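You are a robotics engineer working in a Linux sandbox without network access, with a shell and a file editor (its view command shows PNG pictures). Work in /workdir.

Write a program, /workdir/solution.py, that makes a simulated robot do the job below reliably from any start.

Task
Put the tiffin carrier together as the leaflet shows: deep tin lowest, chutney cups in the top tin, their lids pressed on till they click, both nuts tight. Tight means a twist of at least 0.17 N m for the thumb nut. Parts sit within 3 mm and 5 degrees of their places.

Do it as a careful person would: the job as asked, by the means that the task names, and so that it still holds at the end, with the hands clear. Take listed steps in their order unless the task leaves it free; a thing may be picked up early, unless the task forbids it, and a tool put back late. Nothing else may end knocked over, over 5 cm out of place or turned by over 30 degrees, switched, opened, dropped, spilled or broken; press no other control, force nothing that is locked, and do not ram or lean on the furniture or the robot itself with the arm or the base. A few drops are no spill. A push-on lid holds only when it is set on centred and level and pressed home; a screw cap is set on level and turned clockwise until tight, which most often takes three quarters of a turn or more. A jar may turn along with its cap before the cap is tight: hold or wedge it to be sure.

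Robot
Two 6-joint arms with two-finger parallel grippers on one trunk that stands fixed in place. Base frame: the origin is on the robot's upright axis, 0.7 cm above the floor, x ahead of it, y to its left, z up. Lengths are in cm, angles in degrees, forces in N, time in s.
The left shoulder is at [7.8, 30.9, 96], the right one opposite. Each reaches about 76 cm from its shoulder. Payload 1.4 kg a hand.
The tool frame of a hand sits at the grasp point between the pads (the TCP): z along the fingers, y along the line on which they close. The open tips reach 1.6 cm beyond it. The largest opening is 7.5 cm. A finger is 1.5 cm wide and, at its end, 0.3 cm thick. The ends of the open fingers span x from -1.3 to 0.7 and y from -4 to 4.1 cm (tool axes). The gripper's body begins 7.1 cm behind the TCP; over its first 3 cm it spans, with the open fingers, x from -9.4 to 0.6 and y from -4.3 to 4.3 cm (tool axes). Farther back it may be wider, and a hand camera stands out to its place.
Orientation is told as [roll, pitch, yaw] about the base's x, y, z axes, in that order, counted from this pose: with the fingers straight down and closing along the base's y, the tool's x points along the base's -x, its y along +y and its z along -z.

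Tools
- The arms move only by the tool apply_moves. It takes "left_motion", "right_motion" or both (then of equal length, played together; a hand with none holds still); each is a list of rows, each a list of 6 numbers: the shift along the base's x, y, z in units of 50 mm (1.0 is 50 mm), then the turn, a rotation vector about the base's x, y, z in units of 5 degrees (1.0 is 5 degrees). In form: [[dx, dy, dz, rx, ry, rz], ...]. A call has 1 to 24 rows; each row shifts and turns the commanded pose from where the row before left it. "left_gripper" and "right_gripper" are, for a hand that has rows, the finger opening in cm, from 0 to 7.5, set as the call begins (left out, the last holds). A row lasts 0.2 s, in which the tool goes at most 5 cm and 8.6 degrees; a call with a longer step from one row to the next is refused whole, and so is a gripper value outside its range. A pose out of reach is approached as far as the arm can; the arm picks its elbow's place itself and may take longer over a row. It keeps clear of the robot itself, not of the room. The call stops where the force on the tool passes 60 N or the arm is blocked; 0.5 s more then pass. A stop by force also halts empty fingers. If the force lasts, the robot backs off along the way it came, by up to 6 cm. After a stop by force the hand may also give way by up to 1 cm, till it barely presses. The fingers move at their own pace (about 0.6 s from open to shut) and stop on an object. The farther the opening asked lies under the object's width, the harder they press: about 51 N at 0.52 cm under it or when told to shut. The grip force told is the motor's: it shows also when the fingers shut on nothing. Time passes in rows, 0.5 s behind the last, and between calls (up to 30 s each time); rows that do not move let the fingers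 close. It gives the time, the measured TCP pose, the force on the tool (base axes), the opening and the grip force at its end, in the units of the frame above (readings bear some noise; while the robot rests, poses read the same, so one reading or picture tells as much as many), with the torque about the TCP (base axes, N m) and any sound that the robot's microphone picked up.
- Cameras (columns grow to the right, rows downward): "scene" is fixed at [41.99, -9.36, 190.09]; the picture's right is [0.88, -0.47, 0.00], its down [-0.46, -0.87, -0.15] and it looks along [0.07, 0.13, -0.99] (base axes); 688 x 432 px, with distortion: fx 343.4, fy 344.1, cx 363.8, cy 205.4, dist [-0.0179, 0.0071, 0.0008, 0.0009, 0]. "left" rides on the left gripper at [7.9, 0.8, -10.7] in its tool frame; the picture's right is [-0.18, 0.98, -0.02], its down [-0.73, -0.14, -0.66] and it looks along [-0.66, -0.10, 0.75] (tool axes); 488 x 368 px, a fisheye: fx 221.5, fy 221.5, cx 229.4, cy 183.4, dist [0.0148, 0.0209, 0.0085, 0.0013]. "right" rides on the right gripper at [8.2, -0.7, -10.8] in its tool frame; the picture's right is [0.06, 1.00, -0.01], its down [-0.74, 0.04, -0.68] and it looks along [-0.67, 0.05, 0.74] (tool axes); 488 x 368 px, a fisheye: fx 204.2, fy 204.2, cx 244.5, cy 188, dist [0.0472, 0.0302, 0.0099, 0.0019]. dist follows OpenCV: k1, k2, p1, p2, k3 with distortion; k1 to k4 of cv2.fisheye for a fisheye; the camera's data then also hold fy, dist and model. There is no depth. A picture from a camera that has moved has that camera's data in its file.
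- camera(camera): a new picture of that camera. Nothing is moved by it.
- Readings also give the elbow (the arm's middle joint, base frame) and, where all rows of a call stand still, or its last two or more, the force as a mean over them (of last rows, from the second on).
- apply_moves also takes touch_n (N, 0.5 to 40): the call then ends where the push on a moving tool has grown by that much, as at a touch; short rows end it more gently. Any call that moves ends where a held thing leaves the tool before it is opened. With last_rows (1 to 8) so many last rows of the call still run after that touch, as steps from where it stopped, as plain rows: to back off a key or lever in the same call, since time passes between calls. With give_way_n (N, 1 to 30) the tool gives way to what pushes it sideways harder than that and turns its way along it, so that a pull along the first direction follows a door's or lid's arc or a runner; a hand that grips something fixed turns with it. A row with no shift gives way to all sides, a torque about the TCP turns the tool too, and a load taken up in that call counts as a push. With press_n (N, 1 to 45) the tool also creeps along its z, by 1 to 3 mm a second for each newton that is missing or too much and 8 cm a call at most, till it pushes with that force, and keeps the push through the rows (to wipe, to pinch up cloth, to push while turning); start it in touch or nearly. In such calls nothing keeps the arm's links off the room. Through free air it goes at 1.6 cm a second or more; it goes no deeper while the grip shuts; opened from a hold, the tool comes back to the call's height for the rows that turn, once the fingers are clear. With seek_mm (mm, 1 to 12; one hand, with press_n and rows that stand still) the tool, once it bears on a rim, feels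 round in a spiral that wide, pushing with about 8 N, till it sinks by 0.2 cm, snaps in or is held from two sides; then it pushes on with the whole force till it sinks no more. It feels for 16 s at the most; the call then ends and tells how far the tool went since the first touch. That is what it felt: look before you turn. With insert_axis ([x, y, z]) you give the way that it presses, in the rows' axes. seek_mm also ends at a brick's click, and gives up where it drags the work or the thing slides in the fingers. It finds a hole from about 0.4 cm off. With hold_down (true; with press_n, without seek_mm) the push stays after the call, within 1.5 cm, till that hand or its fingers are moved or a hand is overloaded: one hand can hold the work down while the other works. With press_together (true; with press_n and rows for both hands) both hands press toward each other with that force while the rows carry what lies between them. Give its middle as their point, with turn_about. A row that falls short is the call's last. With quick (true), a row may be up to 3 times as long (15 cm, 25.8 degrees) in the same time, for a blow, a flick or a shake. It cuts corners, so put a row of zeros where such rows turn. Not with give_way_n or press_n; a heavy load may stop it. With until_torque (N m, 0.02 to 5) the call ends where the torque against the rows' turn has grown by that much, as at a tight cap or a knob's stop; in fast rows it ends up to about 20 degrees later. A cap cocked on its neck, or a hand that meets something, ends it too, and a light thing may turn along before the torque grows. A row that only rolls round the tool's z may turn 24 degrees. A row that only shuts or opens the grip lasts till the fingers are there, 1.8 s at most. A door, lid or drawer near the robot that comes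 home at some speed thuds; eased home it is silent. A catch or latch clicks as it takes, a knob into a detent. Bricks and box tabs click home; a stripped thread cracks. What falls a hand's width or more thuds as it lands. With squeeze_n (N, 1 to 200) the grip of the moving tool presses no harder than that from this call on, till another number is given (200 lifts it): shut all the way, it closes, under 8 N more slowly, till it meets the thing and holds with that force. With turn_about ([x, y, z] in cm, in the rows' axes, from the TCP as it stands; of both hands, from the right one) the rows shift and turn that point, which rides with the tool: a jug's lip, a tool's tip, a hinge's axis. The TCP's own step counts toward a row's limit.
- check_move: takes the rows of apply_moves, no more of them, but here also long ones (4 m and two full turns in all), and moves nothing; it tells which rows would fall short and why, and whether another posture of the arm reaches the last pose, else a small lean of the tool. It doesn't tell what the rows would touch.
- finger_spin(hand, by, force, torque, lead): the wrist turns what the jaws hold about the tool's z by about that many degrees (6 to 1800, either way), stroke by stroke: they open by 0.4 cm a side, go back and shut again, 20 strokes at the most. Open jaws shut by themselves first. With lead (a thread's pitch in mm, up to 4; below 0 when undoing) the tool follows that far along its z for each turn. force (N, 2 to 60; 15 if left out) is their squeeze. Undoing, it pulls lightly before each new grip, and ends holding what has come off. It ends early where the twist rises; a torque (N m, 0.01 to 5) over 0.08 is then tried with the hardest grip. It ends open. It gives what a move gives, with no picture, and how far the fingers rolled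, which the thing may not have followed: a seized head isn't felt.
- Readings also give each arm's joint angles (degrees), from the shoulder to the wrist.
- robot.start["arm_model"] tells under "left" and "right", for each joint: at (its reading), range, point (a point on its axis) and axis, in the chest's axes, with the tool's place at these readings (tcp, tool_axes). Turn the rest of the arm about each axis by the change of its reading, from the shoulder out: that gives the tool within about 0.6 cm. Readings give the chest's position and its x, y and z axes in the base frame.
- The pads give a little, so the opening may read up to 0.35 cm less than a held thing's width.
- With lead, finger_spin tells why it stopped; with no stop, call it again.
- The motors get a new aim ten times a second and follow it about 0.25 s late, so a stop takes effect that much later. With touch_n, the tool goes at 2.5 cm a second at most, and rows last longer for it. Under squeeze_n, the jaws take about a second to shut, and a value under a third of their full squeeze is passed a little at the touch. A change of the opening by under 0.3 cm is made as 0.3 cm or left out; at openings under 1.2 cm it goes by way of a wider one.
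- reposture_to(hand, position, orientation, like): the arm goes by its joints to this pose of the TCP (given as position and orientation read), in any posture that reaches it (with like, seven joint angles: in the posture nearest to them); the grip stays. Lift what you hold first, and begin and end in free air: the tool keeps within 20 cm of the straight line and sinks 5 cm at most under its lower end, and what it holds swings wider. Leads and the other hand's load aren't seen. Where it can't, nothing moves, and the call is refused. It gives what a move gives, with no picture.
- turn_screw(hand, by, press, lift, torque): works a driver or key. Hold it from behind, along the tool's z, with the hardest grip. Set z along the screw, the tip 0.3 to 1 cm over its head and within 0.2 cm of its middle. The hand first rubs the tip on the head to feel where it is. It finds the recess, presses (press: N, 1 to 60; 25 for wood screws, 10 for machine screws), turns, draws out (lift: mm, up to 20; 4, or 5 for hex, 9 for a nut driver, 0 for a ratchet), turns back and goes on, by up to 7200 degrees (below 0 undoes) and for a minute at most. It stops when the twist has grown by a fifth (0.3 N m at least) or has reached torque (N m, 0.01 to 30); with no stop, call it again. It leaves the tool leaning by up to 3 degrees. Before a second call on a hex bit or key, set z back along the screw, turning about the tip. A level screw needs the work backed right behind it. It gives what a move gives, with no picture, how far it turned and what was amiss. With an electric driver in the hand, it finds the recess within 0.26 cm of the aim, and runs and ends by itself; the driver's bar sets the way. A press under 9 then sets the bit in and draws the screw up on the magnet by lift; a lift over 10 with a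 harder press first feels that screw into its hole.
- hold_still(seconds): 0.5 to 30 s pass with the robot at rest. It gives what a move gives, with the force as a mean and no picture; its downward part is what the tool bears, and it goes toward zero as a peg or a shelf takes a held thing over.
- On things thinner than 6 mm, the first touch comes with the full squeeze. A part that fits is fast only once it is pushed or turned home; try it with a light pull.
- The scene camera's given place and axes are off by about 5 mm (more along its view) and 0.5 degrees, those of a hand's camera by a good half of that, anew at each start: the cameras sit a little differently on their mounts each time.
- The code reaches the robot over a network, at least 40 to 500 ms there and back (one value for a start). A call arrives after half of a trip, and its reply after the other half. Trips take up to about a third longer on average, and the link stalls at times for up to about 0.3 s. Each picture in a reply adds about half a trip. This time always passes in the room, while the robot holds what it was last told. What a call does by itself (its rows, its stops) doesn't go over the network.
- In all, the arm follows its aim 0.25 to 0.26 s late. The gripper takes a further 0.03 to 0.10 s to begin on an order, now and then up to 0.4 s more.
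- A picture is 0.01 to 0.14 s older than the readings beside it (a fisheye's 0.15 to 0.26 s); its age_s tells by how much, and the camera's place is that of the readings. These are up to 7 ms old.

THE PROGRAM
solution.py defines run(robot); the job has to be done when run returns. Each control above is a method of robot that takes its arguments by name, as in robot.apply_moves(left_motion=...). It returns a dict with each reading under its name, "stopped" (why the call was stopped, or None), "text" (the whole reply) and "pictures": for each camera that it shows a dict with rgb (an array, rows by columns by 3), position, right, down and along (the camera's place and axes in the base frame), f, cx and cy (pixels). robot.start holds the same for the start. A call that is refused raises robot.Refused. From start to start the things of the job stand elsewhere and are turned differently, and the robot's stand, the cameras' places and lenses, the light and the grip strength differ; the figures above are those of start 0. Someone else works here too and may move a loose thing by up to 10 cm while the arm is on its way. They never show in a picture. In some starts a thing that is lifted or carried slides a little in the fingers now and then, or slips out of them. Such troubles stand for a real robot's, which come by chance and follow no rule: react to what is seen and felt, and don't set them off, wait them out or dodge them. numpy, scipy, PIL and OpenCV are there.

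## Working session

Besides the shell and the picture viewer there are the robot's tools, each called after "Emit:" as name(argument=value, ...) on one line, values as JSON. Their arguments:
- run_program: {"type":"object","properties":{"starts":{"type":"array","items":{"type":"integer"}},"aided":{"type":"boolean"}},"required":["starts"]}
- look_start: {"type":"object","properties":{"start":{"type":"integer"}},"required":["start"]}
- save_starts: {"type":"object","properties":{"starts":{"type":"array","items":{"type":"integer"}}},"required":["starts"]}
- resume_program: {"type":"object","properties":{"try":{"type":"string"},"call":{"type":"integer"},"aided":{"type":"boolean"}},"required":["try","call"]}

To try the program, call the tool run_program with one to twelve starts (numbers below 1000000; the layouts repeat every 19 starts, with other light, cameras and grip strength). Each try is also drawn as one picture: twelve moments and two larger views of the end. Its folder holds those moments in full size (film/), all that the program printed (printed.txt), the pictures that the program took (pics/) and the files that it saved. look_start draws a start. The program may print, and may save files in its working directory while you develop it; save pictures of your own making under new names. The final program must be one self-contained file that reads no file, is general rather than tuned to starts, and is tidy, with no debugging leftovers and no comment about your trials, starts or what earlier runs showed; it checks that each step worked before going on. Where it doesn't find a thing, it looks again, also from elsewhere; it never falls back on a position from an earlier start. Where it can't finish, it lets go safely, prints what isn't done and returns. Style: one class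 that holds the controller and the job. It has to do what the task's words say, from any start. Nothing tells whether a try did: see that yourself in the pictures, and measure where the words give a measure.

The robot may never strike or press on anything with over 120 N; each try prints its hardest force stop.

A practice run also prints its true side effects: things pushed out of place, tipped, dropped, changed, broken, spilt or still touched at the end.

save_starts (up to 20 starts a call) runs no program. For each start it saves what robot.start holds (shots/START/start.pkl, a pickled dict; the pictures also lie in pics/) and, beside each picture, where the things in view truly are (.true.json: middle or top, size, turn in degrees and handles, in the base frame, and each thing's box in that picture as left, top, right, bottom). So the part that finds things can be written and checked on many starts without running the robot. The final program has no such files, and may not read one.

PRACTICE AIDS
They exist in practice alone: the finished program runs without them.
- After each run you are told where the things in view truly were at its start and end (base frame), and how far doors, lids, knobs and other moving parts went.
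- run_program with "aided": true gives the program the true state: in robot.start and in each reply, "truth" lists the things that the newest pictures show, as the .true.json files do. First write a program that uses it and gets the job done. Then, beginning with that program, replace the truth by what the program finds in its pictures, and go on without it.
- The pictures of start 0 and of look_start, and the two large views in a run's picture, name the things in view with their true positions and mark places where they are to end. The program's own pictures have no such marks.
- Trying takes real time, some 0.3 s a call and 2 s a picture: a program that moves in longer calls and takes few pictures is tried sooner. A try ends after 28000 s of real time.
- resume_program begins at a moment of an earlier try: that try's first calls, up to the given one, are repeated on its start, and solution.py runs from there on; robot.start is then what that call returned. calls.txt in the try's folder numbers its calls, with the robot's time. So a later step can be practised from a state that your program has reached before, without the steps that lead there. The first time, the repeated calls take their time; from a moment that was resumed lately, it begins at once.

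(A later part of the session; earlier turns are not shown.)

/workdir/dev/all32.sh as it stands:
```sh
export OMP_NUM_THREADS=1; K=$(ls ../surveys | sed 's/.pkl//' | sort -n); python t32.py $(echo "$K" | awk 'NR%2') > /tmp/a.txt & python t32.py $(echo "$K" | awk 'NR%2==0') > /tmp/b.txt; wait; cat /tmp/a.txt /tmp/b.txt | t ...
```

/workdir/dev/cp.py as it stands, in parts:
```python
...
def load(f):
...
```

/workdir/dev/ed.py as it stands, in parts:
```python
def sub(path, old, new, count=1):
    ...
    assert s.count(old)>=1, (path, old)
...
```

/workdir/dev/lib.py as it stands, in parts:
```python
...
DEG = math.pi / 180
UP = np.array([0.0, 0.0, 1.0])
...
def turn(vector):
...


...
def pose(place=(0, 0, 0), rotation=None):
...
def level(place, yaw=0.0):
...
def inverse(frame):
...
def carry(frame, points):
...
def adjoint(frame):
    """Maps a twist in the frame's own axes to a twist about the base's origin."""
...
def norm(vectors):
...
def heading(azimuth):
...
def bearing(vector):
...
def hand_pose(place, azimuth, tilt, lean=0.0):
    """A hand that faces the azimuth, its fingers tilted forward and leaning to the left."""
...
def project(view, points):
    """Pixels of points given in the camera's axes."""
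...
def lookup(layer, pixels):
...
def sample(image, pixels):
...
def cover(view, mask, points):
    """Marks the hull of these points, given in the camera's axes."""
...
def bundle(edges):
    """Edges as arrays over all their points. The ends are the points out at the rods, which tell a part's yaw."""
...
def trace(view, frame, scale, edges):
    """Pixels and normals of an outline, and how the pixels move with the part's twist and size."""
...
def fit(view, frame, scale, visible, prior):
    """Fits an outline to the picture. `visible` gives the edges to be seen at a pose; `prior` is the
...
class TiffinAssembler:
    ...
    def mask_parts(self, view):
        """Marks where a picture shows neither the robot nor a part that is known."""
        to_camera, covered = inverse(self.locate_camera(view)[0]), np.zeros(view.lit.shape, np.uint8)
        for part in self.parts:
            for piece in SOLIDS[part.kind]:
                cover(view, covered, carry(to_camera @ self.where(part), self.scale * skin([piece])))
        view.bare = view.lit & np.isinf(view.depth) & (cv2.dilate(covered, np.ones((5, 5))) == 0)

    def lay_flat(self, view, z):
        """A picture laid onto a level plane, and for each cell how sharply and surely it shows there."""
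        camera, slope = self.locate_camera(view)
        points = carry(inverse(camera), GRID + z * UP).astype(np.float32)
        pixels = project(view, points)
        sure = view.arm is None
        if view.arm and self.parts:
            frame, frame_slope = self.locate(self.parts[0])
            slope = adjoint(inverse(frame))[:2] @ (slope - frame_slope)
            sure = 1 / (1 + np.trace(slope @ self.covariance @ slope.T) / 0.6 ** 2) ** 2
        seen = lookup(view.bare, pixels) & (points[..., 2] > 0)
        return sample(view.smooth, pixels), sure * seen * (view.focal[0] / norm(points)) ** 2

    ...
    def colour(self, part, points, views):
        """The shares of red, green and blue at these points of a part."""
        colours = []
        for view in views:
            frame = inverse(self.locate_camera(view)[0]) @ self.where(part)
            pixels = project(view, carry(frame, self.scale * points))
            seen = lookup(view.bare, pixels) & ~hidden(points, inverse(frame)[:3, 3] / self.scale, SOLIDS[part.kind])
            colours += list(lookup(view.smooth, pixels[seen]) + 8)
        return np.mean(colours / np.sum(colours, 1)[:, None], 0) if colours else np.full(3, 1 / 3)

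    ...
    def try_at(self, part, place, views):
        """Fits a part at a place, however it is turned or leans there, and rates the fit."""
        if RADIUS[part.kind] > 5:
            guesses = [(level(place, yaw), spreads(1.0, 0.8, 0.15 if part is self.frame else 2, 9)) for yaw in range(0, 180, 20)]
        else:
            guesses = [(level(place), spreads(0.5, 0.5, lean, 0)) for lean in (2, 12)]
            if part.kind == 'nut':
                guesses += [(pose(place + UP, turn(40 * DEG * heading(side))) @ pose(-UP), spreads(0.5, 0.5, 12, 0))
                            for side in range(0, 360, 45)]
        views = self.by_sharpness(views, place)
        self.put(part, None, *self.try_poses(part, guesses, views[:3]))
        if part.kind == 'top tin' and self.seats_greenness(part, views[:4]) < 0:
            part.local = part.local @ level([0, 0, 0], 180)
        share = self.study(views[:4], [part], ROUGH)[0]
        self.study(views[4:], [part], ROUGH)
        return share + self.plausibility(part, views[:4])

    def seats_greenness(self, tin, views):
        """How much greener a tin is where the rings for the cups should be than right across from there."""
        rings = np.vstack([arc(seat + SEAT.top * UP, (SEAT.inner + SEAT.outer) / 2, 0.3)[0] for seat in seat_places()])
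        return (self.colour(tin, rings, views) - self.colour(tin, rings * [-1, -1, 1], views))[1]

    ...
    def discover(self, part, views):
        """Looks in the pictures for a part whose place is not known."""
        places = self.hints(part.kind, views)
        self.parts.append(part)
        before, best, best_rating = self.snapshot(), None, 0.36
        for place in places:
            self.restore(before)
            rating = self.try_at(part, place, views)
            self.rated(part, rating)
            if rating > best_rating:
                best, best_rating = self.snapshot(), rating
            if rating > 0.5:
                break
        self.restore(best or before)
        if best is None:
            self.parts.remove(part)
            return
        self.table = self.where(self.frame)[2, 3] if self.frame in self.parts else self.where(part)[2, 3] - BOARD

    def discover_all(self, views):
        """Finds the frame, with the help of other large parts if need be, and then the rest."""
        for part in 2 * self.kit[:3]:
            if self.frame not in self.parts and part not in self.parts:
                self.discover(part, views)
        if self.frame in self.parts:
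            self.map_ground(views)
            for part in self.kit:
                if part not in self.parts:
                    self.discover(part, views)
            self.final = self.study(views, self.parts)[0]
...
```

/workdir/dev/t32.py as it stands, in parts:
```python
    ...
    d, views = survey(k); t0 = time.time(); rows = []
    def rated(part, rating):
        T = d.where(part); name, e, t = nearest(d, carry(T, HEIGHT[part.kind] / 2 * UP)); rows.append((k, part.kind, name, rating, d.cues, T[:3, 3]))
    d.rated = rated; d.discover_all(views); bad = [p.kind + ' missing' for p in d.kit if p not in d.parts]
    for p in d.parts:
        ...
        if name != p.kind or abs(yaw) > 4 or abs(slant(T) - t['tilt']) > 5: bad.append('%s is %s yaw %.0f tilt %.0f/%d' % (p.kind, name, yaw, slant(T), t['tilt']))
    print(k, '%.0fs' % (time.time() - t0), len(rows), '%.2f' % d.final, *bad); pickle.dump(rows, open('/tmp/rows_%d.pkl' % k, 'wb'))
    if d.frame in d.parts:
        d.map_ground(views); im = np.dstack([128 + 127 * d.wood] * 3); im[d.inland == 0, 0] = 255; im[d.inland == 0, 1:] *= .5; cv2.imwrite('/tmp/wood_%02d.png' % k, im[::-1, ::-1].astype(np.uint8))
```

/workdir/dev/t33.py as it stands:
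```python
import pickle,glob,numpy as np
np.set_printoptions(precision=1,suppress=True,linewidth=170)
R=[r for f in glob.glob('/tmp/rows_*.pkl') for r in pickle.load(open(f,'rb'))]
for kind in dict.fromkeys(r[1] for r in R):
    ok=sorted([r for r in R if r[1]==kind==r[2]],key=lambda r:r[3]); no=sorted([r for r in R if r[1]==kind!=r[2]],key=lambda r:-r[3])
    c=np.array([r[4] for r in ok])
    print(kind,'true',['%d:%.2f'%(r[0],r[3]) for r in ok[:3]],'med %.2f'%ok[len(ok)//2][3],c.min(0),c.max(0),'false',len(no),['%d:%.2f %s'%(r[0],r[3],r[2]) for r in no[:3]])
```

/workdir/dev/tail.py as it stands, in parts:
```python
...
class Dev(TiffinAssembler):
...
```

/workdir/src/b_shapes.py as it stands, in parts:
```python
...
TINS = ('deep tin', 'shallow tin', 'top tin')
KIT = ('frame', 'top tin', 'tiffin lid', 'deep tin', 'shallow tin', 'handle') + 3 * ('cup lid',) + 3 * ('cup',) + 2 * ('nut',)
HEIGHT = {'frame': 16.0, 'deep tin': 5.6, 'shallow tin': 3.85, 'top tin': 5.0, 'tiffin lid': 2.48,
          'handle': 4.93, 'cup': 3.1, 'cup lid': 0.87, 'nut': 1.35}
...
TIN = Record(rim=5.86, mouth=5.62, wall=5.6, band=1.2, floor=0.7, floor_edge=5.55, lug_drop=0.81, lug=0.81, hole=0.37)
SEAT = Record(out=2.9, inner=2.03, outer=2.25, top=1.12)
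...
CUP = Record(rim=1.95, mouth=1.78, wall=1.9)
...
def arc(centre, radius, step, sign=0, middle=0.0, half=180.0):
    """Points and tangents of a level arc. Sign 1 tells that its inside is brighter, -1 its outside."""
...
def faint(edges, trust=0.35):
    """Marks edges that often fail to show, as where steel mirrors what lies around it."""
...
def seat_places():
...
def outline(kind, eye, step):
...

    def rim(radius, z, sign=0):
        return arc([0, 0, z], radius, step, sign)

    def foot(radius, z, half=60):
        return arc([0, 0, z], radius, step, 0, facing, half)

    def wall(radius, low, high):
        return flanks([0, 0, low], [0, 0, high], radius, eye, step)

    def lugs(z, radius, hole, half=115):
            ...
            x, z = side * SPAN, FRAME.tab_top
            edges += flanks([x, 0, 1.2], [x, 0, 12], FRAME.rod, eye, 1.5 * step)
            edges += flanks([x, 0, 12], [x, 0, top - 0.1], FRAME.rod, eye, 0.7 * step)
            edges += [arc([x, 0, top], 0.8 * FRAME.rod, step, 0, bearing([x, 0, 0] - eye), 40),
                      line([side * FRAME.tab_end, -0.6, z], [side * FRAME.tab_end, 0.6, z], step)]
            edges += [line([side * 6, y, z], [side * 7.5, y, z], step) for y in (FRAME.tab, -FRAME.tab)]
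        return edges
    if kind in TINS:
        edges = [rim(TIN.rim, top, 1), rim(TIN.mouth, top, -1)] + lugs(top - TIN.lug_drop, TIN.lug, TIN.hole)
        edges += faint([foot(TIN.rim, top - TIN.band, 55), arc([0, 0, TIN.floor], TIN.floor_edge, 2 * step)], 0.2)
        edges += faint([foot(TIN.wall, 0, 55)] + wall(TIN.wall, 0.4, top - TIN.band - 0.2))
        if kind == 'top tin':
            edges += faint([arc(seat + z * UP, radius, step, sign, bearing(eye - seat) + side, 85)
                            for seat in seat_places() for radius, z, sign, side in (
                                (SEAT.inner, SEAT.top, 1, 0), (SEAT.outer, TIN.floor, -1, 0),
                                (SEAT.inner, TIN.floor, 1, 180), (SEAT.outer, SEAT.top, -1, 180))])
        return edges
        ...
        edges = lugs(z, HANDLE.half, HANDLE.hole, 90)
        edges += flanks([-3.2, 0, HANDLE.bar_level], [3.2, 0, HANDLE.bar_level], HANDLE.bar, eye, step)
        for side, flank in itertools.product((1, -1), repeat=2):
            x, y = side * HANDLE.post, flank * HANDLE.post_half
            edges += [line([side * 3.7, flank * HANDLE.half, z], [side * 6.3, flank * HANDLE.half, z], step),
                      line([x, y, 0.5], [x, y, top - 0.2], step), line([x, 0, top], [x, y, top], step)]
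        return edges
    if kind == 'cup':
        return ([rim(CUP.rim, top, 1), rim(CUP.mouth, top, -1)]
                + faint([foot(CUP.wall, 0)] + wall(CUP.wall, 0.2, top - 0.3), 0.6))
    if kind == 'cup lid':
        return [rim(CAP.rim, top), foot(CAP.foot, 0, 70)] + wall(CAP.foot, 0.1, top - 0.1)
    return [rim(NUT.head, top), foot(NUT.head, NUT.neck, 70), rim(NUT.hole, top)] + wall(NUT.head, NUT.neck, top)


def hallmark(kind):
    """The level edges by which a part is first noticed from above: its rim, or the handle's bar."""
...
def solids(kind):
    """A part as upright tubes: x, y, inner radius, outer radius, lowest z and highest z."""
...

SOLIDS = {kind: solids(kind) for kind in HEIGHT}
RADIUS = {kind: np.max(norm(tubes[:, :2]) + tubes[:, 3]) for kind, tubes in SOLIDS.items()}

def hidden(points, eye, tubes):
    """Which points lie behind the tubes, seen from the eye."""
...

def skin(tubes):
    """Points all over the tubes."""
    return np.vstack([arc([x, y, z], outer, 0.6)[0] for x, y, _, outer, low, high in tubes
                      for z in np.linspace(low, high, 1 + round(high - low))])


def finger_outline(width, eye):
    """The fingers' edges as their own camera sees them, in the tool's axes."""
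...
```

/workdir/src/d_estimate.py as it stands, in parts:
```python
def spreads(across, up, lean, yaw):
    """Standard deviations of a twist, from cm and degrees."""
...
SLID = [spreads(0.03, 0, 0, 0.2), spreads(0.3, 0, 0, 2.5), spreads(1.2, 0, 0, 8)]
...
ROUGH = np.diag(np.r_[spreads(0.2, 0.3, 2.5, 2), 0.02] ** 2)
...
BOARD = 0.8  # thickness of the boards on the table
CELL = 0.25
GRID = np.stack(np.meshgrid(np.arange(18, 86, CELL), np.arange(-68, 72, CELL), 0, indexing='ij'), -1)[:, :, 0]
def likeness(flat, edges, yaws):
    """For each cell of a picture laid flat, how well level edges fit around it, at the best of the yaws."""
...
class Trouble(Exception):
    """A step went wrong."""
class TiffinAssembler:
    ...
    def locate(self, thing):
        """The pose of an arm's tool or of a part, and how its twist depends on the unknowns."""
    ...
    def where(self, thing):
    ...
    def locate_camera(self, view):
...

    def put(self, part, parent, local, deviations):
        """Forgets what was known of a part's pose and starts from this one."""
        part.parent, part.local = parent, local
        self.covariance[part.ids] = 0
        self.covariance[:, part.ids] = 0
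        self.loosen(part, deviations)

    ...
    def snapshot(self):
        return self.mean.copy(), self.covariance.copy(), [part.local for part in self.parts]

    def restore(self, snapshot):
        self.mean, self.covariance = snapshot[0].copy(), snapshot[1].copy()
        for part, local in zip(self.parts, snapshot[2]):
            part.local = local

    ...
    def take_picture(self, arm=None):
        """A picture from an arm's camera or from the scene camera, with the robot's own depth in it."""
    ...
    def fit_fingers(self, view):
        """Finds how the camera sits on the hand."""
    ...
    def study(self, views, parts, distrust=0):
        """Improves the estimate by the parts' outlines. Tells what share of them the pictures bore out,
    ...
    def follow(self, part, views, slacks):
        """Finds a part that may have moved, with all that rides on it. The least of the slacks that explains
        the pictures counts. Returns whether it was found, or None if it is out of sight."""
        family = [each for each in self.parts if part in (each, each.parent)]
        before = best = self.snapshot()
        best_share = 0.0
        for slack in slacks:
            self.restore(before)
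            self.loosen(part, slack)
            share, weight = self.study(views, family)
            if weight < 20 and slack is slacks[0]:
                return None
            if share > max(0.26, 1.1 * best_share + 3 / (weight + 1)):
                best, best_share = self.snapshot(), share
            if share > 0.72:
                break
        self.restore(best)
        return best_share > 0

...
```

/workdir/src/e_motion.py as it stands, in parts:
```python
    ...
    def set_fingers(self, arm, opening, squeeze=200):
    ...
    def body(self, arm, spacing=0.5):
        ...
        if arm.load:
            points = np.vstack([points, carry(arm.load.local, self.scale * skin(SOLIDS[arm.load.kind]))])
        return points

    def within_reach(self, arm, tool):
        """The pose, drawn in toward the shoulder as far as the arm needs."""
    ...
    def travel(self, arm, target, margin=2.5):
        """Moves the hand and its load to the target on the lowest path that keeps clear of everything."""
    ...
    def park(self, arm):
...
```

View /tmp/m.png

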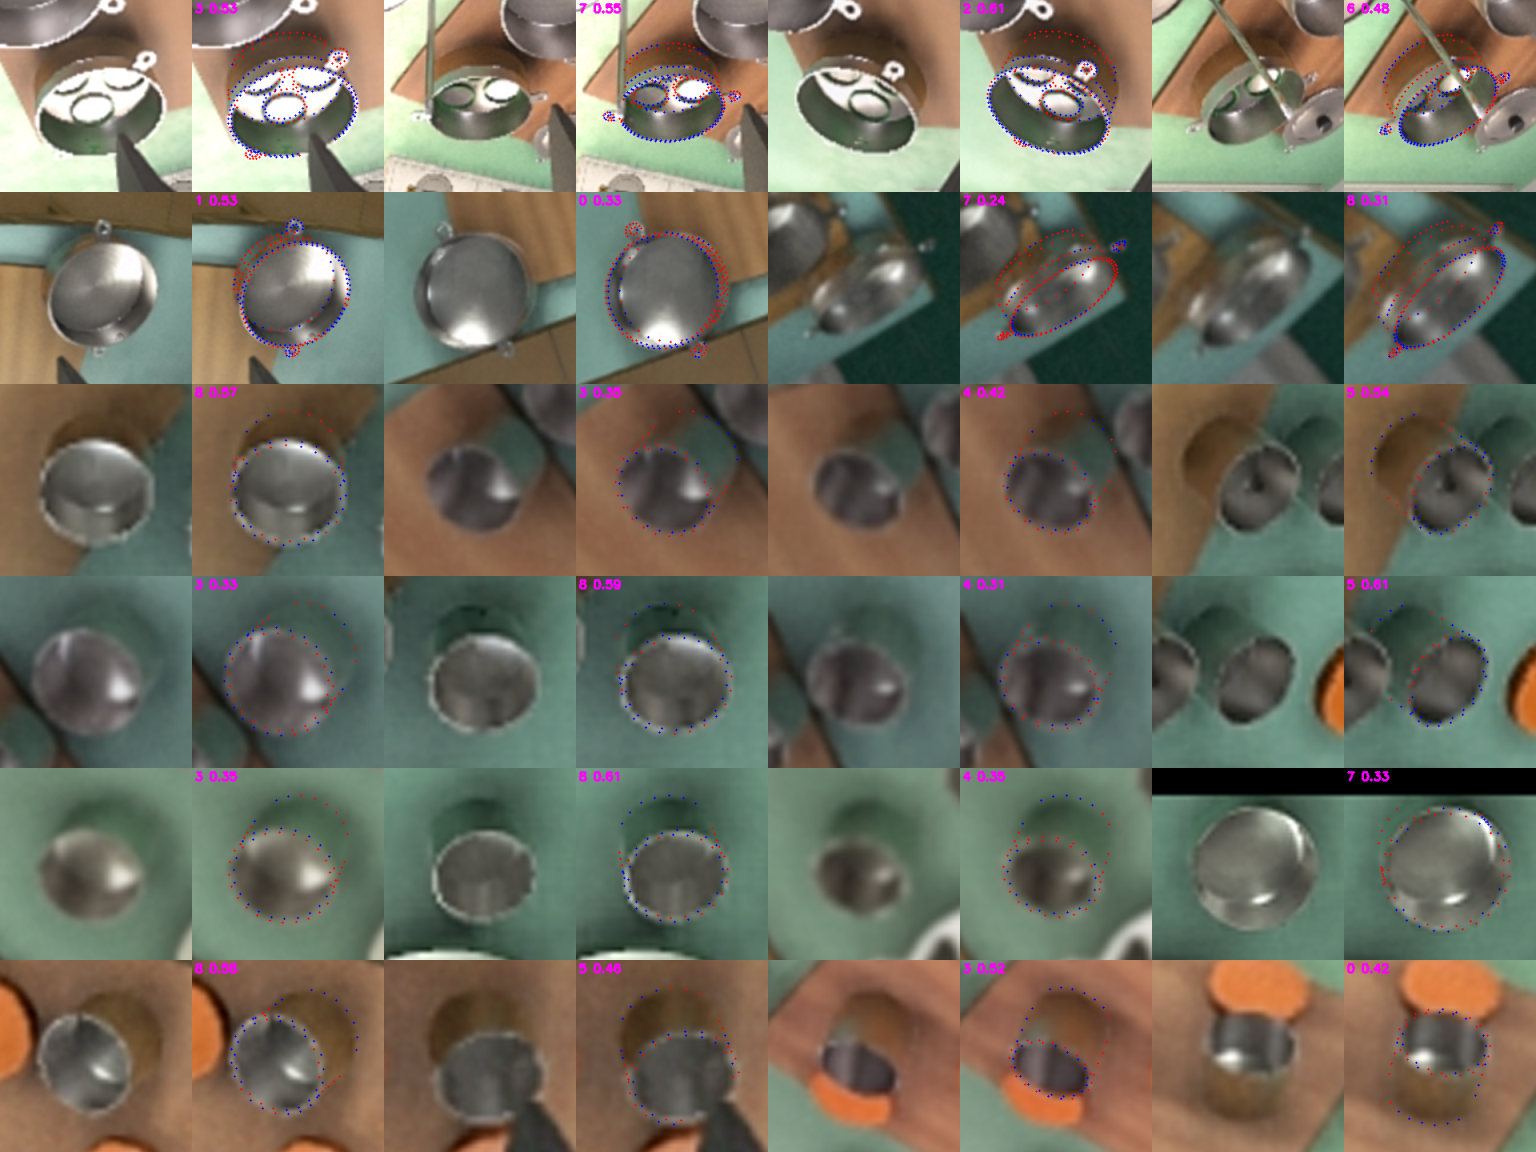

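```bash
cd /workdir/dev; cat > ../src/g_survey.py <<'E'

    # ------------------------------------------------------------ finding the parts

    def mask_parts(self, view):
        """Marks where a picture shows neither the robot nor a part that is known."""
        to_camera, covered = inverse(self.locate_camera(view)[0]), np.zeros(view.lit.shape, np.uint8)
        for part in self.parts:
            frame = to_camera @ self.where(part)
            for piece in SKINS[part.kind]:
                cover(view, covered, carry(frame, self.scale * piece))
        view.bare = view.lit & np.isinf(view.depth) & (cv2.dilate(covered, np.ones((5, 5))) == 0)

    def lay_flat(self, view, z):
        """A picture laid onto a level plane, and for each cell how sharply and surely it shows there."""
        camera, slope = self.locate_camera(view)
        points = carry(inverse(camera), GRID + z * UP).astype(np.float32)
        pixels = project(view, points)
        sure = view.arm is None
        if view.arm and self.parts:
            frame, frame_slope = self.locate(self.parts[0])
            slope = adjoint(inverse(frame))[:2] @ (slope - frame_slope)
            sure = 1 / (1 + np.trace(slope @ self.covariance @ slope.T) / 0.6 ** 2) ** 2
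        seen = lookup(view.bare, pixels) & (points[..., 2] > 0)
        return sample(view.smooth, pixels), sure * seen * (view.focal[0] / norm(points)) ** 2

    def map_ground(self, views):
        """Tells the boards from the bare table by their redder colour, and finds the table's front edge."""
        offsets = (GRID - self.where(self.frame)[:3, 3]) * [1, 1, 0]
        middle, sums = norm((offsets - [4, 0, 0]) * [2, 1, 0]) < 38, 0
        for view in views:
            self.mask_parts(view)
            flat, weight = self.lay_flat(view, self.table + BOARD / 2)
            red = (flat[..., 0] - flat[..., 1]) / (flat[..., 0] + flat[..., 1] + 20)
            if np.count_nonzero(weight[middle]) > 0.3 * middle.sum():
                low, high = np.percentile(red[middle & (weight > 0)], [20, 93])
                sums = sums + np.dstack([weight * np.clip(4 * (red - low) / (high - low + 0.01) - 2, -1, 1), weight])
        sums = sums + 0.02 * cv2.GaussianBlur(sums, (0, 0), 10)
        self.wood = sums[..., 0] / (sums[..., 1] + 1e-4)
        bare = offsets[(cv2.dilate(self.wood, np.ones((3, 3))) < -0.5) & (norm(offsets) < 45) & (sums[..., 1] > 5)]
        ways = heading(np.arange(-30, 30, 0.5))
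        edges = np.percentile(bare[::5] @ ways.T, 0.3, axis=0)
        self.inland = offsets @ ways[edges.argmax()] - edges.max()

    def hints(self, part, views, count=8):
        """Places where the pictures hint at a part, the likeliest first."""
        shown = max((each for each in self.family(part) if each is part or each.kind in TINS + ('tiffin lid',)),
                    key=lambda each: self.where(each)[2, 3])
        edges, votes, weights, places = bundle(hallmark(shown.kind)), 0, 5, []
        edges.points *= self.scale
        height = edges.points[0, 2] + (shown is not part) * shown.local[2, 3]
        for view in views:
            self.mask_parts(view)
            flat, weight = self.lay_flat(view, self.table + BOARD / 2 + height)
            score = likeness(flat, edges, range(0, 180, 12) if part.kind == 'handle' else [0])
            if part.kind == 'handle':  # its bar is dark
                light = flat.sum(-1) + 1
                score = score * (1.1 - cv2.GaussianBlur(light, (0, 0), 1.5) / cv2.blur(light, (25, 25)))
            votes, weights = votes + weight * cv2.dilate(score, np.ones((3, 3))), weights + weight
        score = cv2.GaussianBlur(votes / weights, (0, 0), 1) * (self.inland > -1)
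        score *= np.min([norm((GRID - arm.foot)[..., :2]) for arm in self.arms], 0) < REACH
        for _ in range(count):
            place = GRID[np.unravel_index(score.argmax(), score.shape)]
            places.append(place + (self.table + BOARD / 2) * UP)
            score[norm(GRID - place) < 2 + RADIUS[part.kind] / 2] = 0
        return places

    def by_sharpness(self, views, place):
        """The pictures that show a place most sharply, and the other ones."""
        def sharpness(view):
            points = carry(inverse(self.locate_camera(view)[0]), place + 3 * heading(np.arange(0, 360, 45)))
            return np.mean(lookup(view.bare, project(view, points)) * view.focal[0] / norm(points))

        views = sorted(views, key=sharpness, reverse=True)
        count = 2 + sum(sharpness(view) > 0.6 * sharpness(views[0]) for view in views[2:4])
        return views[:count], views[count:]

    def colour(self, part, points, views):
        """The shares of red, green and blue at these points of a part."""
        colours = [np.ones(3)]
        for view in views:
            frame = inverse(self.locate_camera(view)[0]) @ self.where(part)
            pixels = project(view, carry(frame, self.scale * points))
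            seen = lookup(view.bare, pixels) & ~hidden(points, inverse(frame)[:3, 3] / self.scale, SOLIDS[part.kind])
            colours += list(lookup(view.smooth, pixels[seen]) + 8)
        return np.mean(colours / np.sum(colours, 1)[:, None], 0)

    def seats_greenness(self, tin, views):
        """How much greener a tin is where the rings for the cups should be than right across from there."""
        rings = np.vstack([arc(seat + SEAT.top * UP, (SEAT.inner + SEAT.outer) / 2, 0.3)[0] for seat in seat_places()])
        return (self.colour(tin, rings, views) - self.colour(tin, rings * [-1, -1, 1], views))[1]

    def oddness(self, part, views):
        """How much a part's height and colour speak against it: lids are orange, cups steel and nuts brass."""
        lowest = carry(self.where(part), self.scale * np.vstack(SKINS[part.kind]))[:, 2].min()
        leeway = 0.7 if self.frame in self.parts and part is not self.frame else 2.5
        red, green, blue = self.colour(part, arc(HEIGHT[part.kind] * UP, 0.6 * RADIUS[part.kind], 0.3)[0], views)
        tint = {'cup lid': red - green - 0.07, 'cup': green - red + 0.07, 'nut': 2 * green - blue - red - 0.05}.get(part.kind, 0)
        if part.kind == 'top tin':
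            tint = 12 * (self.seats_greenness(part, views) - 0.008)
        return 2 * max(0, -tint) + 0.4 * max(0, abs(lowest - self.table - BOARD / 2) - leeway)

    def try_at(self, part, place, views):
        """Fits a part at a place, however it is turned or leans there, and rates the fit."""
        family, (sharp, blurred) = self.family(part), self.by_sharpness(views, place)
        if RADIUS[part.kind] > 5:
            guesses = [(level(place, yaw), spreads(1.0, 0.8, 0.15 if part is self.frame else 2, 9), 1)
                       for yaw in range(0, 360 if len(family) > 3 else 180, 20)]
        else:
            guesses = [(level(place), spreads(0.5, 0.5, lean, 0), 1 - lean / 250) for lean in (2, 12)]
            if part.kind == 'nut':
                guesses += [(pose(place + UP, turn(40 * DEG * heading(side))) @ pose(-UP), spreads(0.5, 0.5, 12, 0), 0.9)
                            for side in range(0, 360, 45)]
        before, fits = self.snapshot(), []
        for frame, deviations, favour in guesses:
            self.put(part, None, frame, deviations)
            fits.append((favour * self.study(sharp, family, ROUGH)[0], part.local, deviations))
            self.restore(before)
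        self.put(part, None, *max(fits, key=lambda each: each[0])[1:])
        if part.kind == 'top tin' and self.seats_greenness(part, sharp) < 0:
            part.local = part.local @ level([0, 0, 0], 180)
        share = self.study(sharp, family, ROUGH)[0]
        self.study(blurred, family, ROUGH)
        return share - self.oddness(part, sharp)

    def discover(self, part, views):
        """Looks in the pictures for a part whose place is not known."""
        places = self.hints(part, views)
        self.parts += self.family(part)
        before, best, best_rating = self.snapshot(), None, 0.4
        for place in places:
            self.restore(before)
            rating = self.try_at(part, place, views)
            if rating > best_rating:
                best, best_rating = self.snapshot(), rating
            if rating > 0.52:
                break
        self.restore(best or before)
        if best is None:
            self.forget(part)
        else:
            self.table = self.where(self.frame)[2, 3] if self.frame in self.parts else self.where(part)[2, 3] - BOARD

    def discover_all(self, views):
        """Finds the frame, with the help of other large parts if need be, and then the rest."""
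        for part in 2 * self.kit[:3]:
            if self.frame not in self.parts and part not in self.parts and part.parent is None:
                self.discover(part, views)
        if self.frame in self.parts:
            if not self.wood.any():
                self.map_ground(views)
            for part in self.kit:
                if part not in self.parts:
                    self.discover(part, views)
            self.study(views, self.parts)

    def overlook(self, arm, x, y, azimuth, tilt, height=24):
        self.travel(arm, self.within_reach(arm, hand_pose([x, y, self.table + height], azimuth, tilt)))
        view = self.take_picture(arm)
        self.fit_fingers(view)
        return view

    def survey(self):
        """Looks over the whole table, from above and from several places of each hand, until every part is found."""
        for aside, height in ((0, 24), (5, 21), (-5, 21)):
            self.clear_hands()
            views = [self.take_picture()]
            for arm in self.arms:
                side = -arm.mirror
                views += [self.overlook(arm, x + aside, side * (y + aside), side * azimuth, tilt, height)
                          for x, y, azimuth, tilt in OUTLOOKS]
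                self.park(arm)
            for part in [part for part in self.parts if part.parent is None]:
                if self.follow(part, views, SLID) is False:
                    self.forget(part)
            self.discover_all(views)
            if len(self.parts) == len(self.kit):
                self.map_ground(views)
                return
        raise Trouble('not found: ' + ', '.join(part.kind for part in self.kit if part not in self.parts))

    def find_again(self, part, arm):
        """Looks for a part around the place where it was, and then everywhere."""
        place = self.where(part)[:3, 3]
        radial = bearing(place - arm.foot)
        self.set_fingers(arm, 7.5)
        views = [self.overlook(arm, *(place - 7 * heading(radial + 3 * aside))[:2], radial + aside, 20) for aside in (-20, 20)]
        self.park(arm)
        views.append(self.take_picture())
        self.forget(part)
        self.study(views, self.parts)
        self.discover_all(views)
        if part not in self.parts:
            self.survey()
E
cat > e.py <<'E'
from ed import *
sub('src/b_shapes.py', '''def skin(tubes):
    """Points all over the tubes."""
    return np.vstack([arc([x, y, z], outer, 0.6)[0] for x, y, _, outer, low, high in tubes
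                      for z in np.linspace(low, high, 1 + round(high - low))])


''', '')
sub('src/b_shapes.py', '''SOLIDS = {kind: solids(kind) for kind in HEIGHT}
''', '''def skin(x, y, _, outer, low, high):
    """Points all over the outside of a tube."""
    return np.vstack([arc([x, y, z], outer, 0.6)[0] for z in np.linspace(low, high, 1 + round(high - low))])


SOLIDS = {kind: solids(kind) for kind in HEIGHT}
SKINS = {kind: [skin(*tube) for tube in tubes] for kind, tubes in SOLIDS.items()}
''')
sub('src/e_motion.py', "skin(SOLIDS[arm.load.kind])", "np.vstack(SKINS[arm.load.kind])")
sub('src/b_shapes.py', '''    def rim(radius, z, sign=0):
        return arc([0, 0, z], radius, step, sign)
''', '''    def rim(radius, z, sign=0):
        return arc([0, 0, z], radius, step, sign)

    def brim(outer, inner):
        """A bright ring, which from afar shows as a single edge."""
        if step > 0.42:
            return [arc([0, 0, top], (3 * outer + inner) / 4, step / 2)]
        return [rim(outer, top, 1), rim(inner, top, -1)]
''')
sub('src/b_shapes.py', "[rim(TIN.rim, top, 1), rim(TIN.mouth, top, -1)]", "brim(TIN.rim, TIN.mouth)")
sub('src/b_shapes.py', """        return ([rim(CUP.rim, top, 1), rim(CUP.mouth, top, -1)]
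                + faint([foot(CUP.wall, 0)] + wall(CUP.wall, 0.2, top - 0.3), 0.6))""", "        return brim(CUP.rim, CUP.mouth) + faint([foot(CUP.wall, 0)] + wall(CUP.wall, 0.2, top - 0.3), 0.6)")
sub('src/d_estimate.py', "CELL = 0.25", """REACH = 76.0
# Where the left hand looks at the table from: x, y, azimuth and tilt. The right hand mirrors it.
OUTLOOKS = ((35, 42, 20, 5), (50, 44, 15, 20), (56, 26, -5, 20), (49, 6, -25, 15), (38, 12, -15, 5))
CELL = 0.25""")
sub('src/d_estimate.py', "    def put(", '''    def family(self, part):
        """A part and all that rides on it."""
        return [each for each in self.kit if each is part or each.parent is part]

    def forget(self, part):
        self.parts = [each for each in self.parts if each not in self.family(part)]

    def put(''')
sub('src/d_estimate.py', "        family = [each for each in self.parts if part in (each, each.parent)]\n", "")
sub('src/d_estimate.py', "self.study(views, family)", "self.study(views, self.family(part))")
sub('src/d_estimate.py', "[part.local for part in self.parts]", "[part.local for part in self.kit]")
sub('src/d_estimate.py', "zip(self.parts, snapshot[2])", "zip(self.kit, snapshot[2])")
sub('dev/t32.py', "    def rated(part, rating):\n", "    def rated(part, *a):\n        rating = Dev.try_at(d, part, *a)\n")
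sub('dev/t32.py', "d.cues, T[:3, 3]))", "np.zeros(1), T[:3, 3])); return rating")
sub('dev/t32.py', "d.rated = rated", "d.try_at = rated")
sub('dev/t32.py', "'%.2f' % d.final", "d.shares[-1]")
sub('dev/t32.py', "d.inland == 0", "d.inland < 0", 0)
sub('dev/t33.py', "c.min(0),c.max(0),", "")
E
python e.py; ./build.sh dev/x16.py; bash all32.sh;  python mont.py /tmp/m.png 6 0.45 /tmp/wood_*.png
```

```text
1 24s 18 0.71/10690;3 24s 18 0.72/9661;6 20s 16 0.63/10111;11 20s 16 0.67/10730;19 21s 17 0.71/10554;21 26s 23 0.64/8717 shallow tin missing deep tin is shallow tin yaw -0 tilt 2/0 nut is nut yaw 0 tilt 15/0;23 26s 24 0.66/9929;25 28s 24 0.69/8794;27 24s 18 0.70/10705;2 23s 19 0.67/9973 nut is nut yaw 0 tilt 12/0 nut is nut yaw -0 tilt 3/9;5 25s 18 0.68/10000 cup is cup yaw -0 tilt 6/0;9 18s 15 0.70/11042 nut is nut yaw 0 tilt 5/0;12 24s 18 0.70/9892 cup lid is cup lid yaw 0 tilt 5/14 nut is nut yaw 0 tilt 21/36;20 25s 18 0.70/11139 nut is nut yaw 0 tilt 6/0;22 24s 18 0.65/10780 nut is nut yaw -0 tilt 1/16;24 24s 17 0.74/9673;26 22s 16 0.67/10918;
frame true ['21:0.59', '26:0.61', '2:0.65'] med 0.69 false 46 ['1:0.34 -', '11:0.31 -', '20:0.29 -']
top tin true ['5:0.60', '22:0.62', '9:0.62'] med 0.64 false 5 ['19:0.45 shallow tin', '19:0.43 deep tin', '2:0.40 shallow tin']
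tiffin lid true ['25:0.47', '23:0.52', '6:0.55'] med 0.70 false 8 ['25:0.28 shallow tin', '25:0.08 -', '25:0.07 -']
deep tin true ['23:0.62', '22:0.62', '6:0.67'] med 0.70 false 1 ['21:0.56 shallow tin']
shallow tin true ['6:0.56', '22:0.62', '11:0.64'] med 0.71 false 8 ['21:0.11 -', '21:0.09 cup', '21:0.08 -']
handle true ['23:0.67', '20:0.69', '1:0.71'] med 0.80 false 0 []
cup lid true ['25:0.63', '12:0.69', '25:0.69'] med 0.80 false 0 []
cup true ['27:0.55', '11:0.57', '26:0.60'] med 0.71 false 2 ['21:-0.07 nut', '2:-0.11 nut']
nut true ['23:0.50', '23:0.53', '5:0.56'] med 0.69 false 7 ['23:0.42 -', '23:0.30 -', '23:0.29 -']
```

View /tmp/m.png

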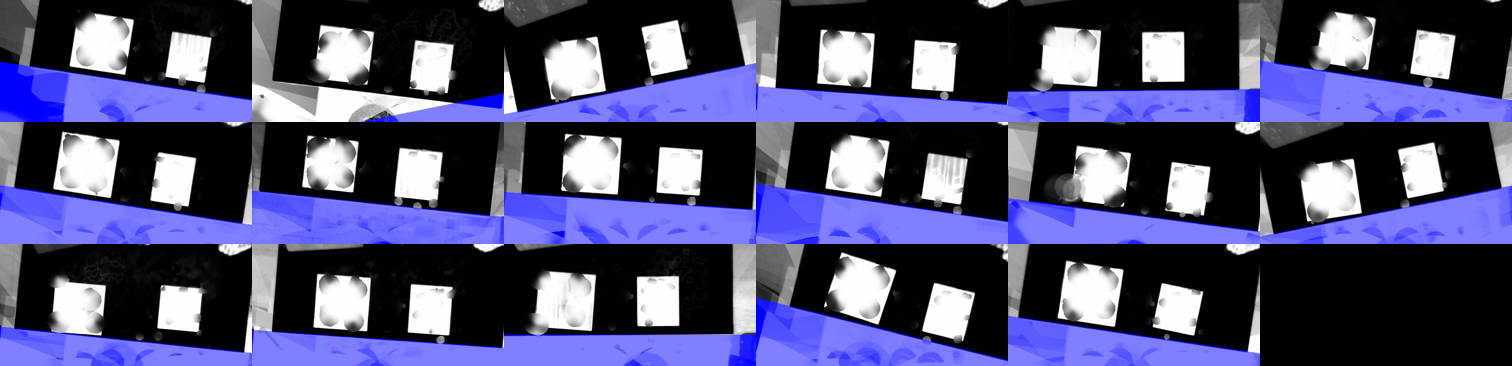

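```bash
cd /workdir/dev; grep -n "nut" x10.py x11.py x9.py | cut -c1-220 | head -14; grep -h '!!' ../runs/*/out.txt | sed 's/^\[[0-9]*\] *//' | cut -c1-260 | sed 's/[0-9.-]\+/#/g' | sort | uniq -c | sort -rn | head; grep -h 'FIND AGAIN' ../runs/*/out.txt | cut -c1-200; grep -h -A14 'plan nut' ../runs/019_start10/out.txt | cut -c1-150 | tail -9
```

```text
x11.py:36:    arm = d.right; nut = arm.load; centre = d.where(nut)[:3, 3]; tool0 = d.where(arm); obstacles = d.obstacles([nut])
x11.py:42:        d.take_picture(arm); d.report([nut, d.frame])
x11.py:54:        arm.load = None; d.attach(nut, d.frame); views = d.look([arm]); d.check_carrier(views); d.follow(nut, views, STIRRED); d.report([nut])
x11.py:55:        tool0 = shifted(tool0, d.where(nut)[:3, 3] - centre); centre = d.where(nut)[:3, 3]
x9.py:73:def nut(d):
x9.py:74:    s = d.scale; nut = min(d.find('nut'), key=lambda n: norm(d.where(n)[:3, 3] - [45, -25, 75]))
x9.py:76:    arm, seat = fetch(d, nut, [level(s * np.array([x, 0, 15.7]), y) for y in range(0, 360, 15)], 3)
x9.py:78:    d.checkpoint('nut')
x9.py:83:    if d.stage == 'tiffinlid': thread(d, 'handle'); nut(d)
     18 !! None stops so far: #
     13 !! None heard: snap
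      2 !! stopped in row # (right hand): the torque grew by the amount asked; the commanded pose is now the measured one stopped in row # (right hand): the torque grew by the amount asked; the commanded pose is now the measured one
      2 !! stopped in row # (right hand): the arm was blocked (hand on something outside); the commanded pose is now the measured one stops so far: # | stopped in row # (right hand): the arm was blocked (hand on something outside); the commanded pose is now the measur
      2 !! None every row is in reach
      1 !! stopped in row # (right hand): the force on the tool passed its limit at # N (the readings are from after the stop); the commanded pose is now the measured one heard: snap | stopped in row # (right hand): the force on the tool passed its limit at # N (the
[171]   shut 2.24 20.9
[174]     follow nut 0.70/41 0.70/41 0.68/42 moved [0.05 0.   0.08] [-0.6 -0.4  0. ] 
[174] nut         true [56.5, -39.1, 77.7] 124.0 1 err [ 0.13 -0.12 -0.02] yaw -0.0 tilt 0.6
[180]     follow nut 0.59/41 0.58/42 0.57/42 moved [-0.01 -0.01  0.  ] [ 0.1 -0.  -0. ] 
[180]     follow frame 0.50/1818 0.50/1825 0.50/1822 moved [-0.   -0.03 -0.  ] [-0. -0. -0.] 
[187]     lower -0.03 of 0.00 in 7 calls miss [-0.04  0.07] lag [-0.   -0.13 -0.2 ]
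[190]     follow nut 0.57/41 0.57/41 0.57/40 moved [-0.01 -0.    0.01] [ 0.2 -0.1 -0. ] 
[190]     follow frame 0.50/1826 0.50/1832 0.50/1832 moved [-0.01 -0.01 -0.  ] [-0. -0.  0.] 
[206]     lower 0.65 of 0.75 in 16 calls miss [-0.    0.15] lag [-0.04  0.03  0.75]
```

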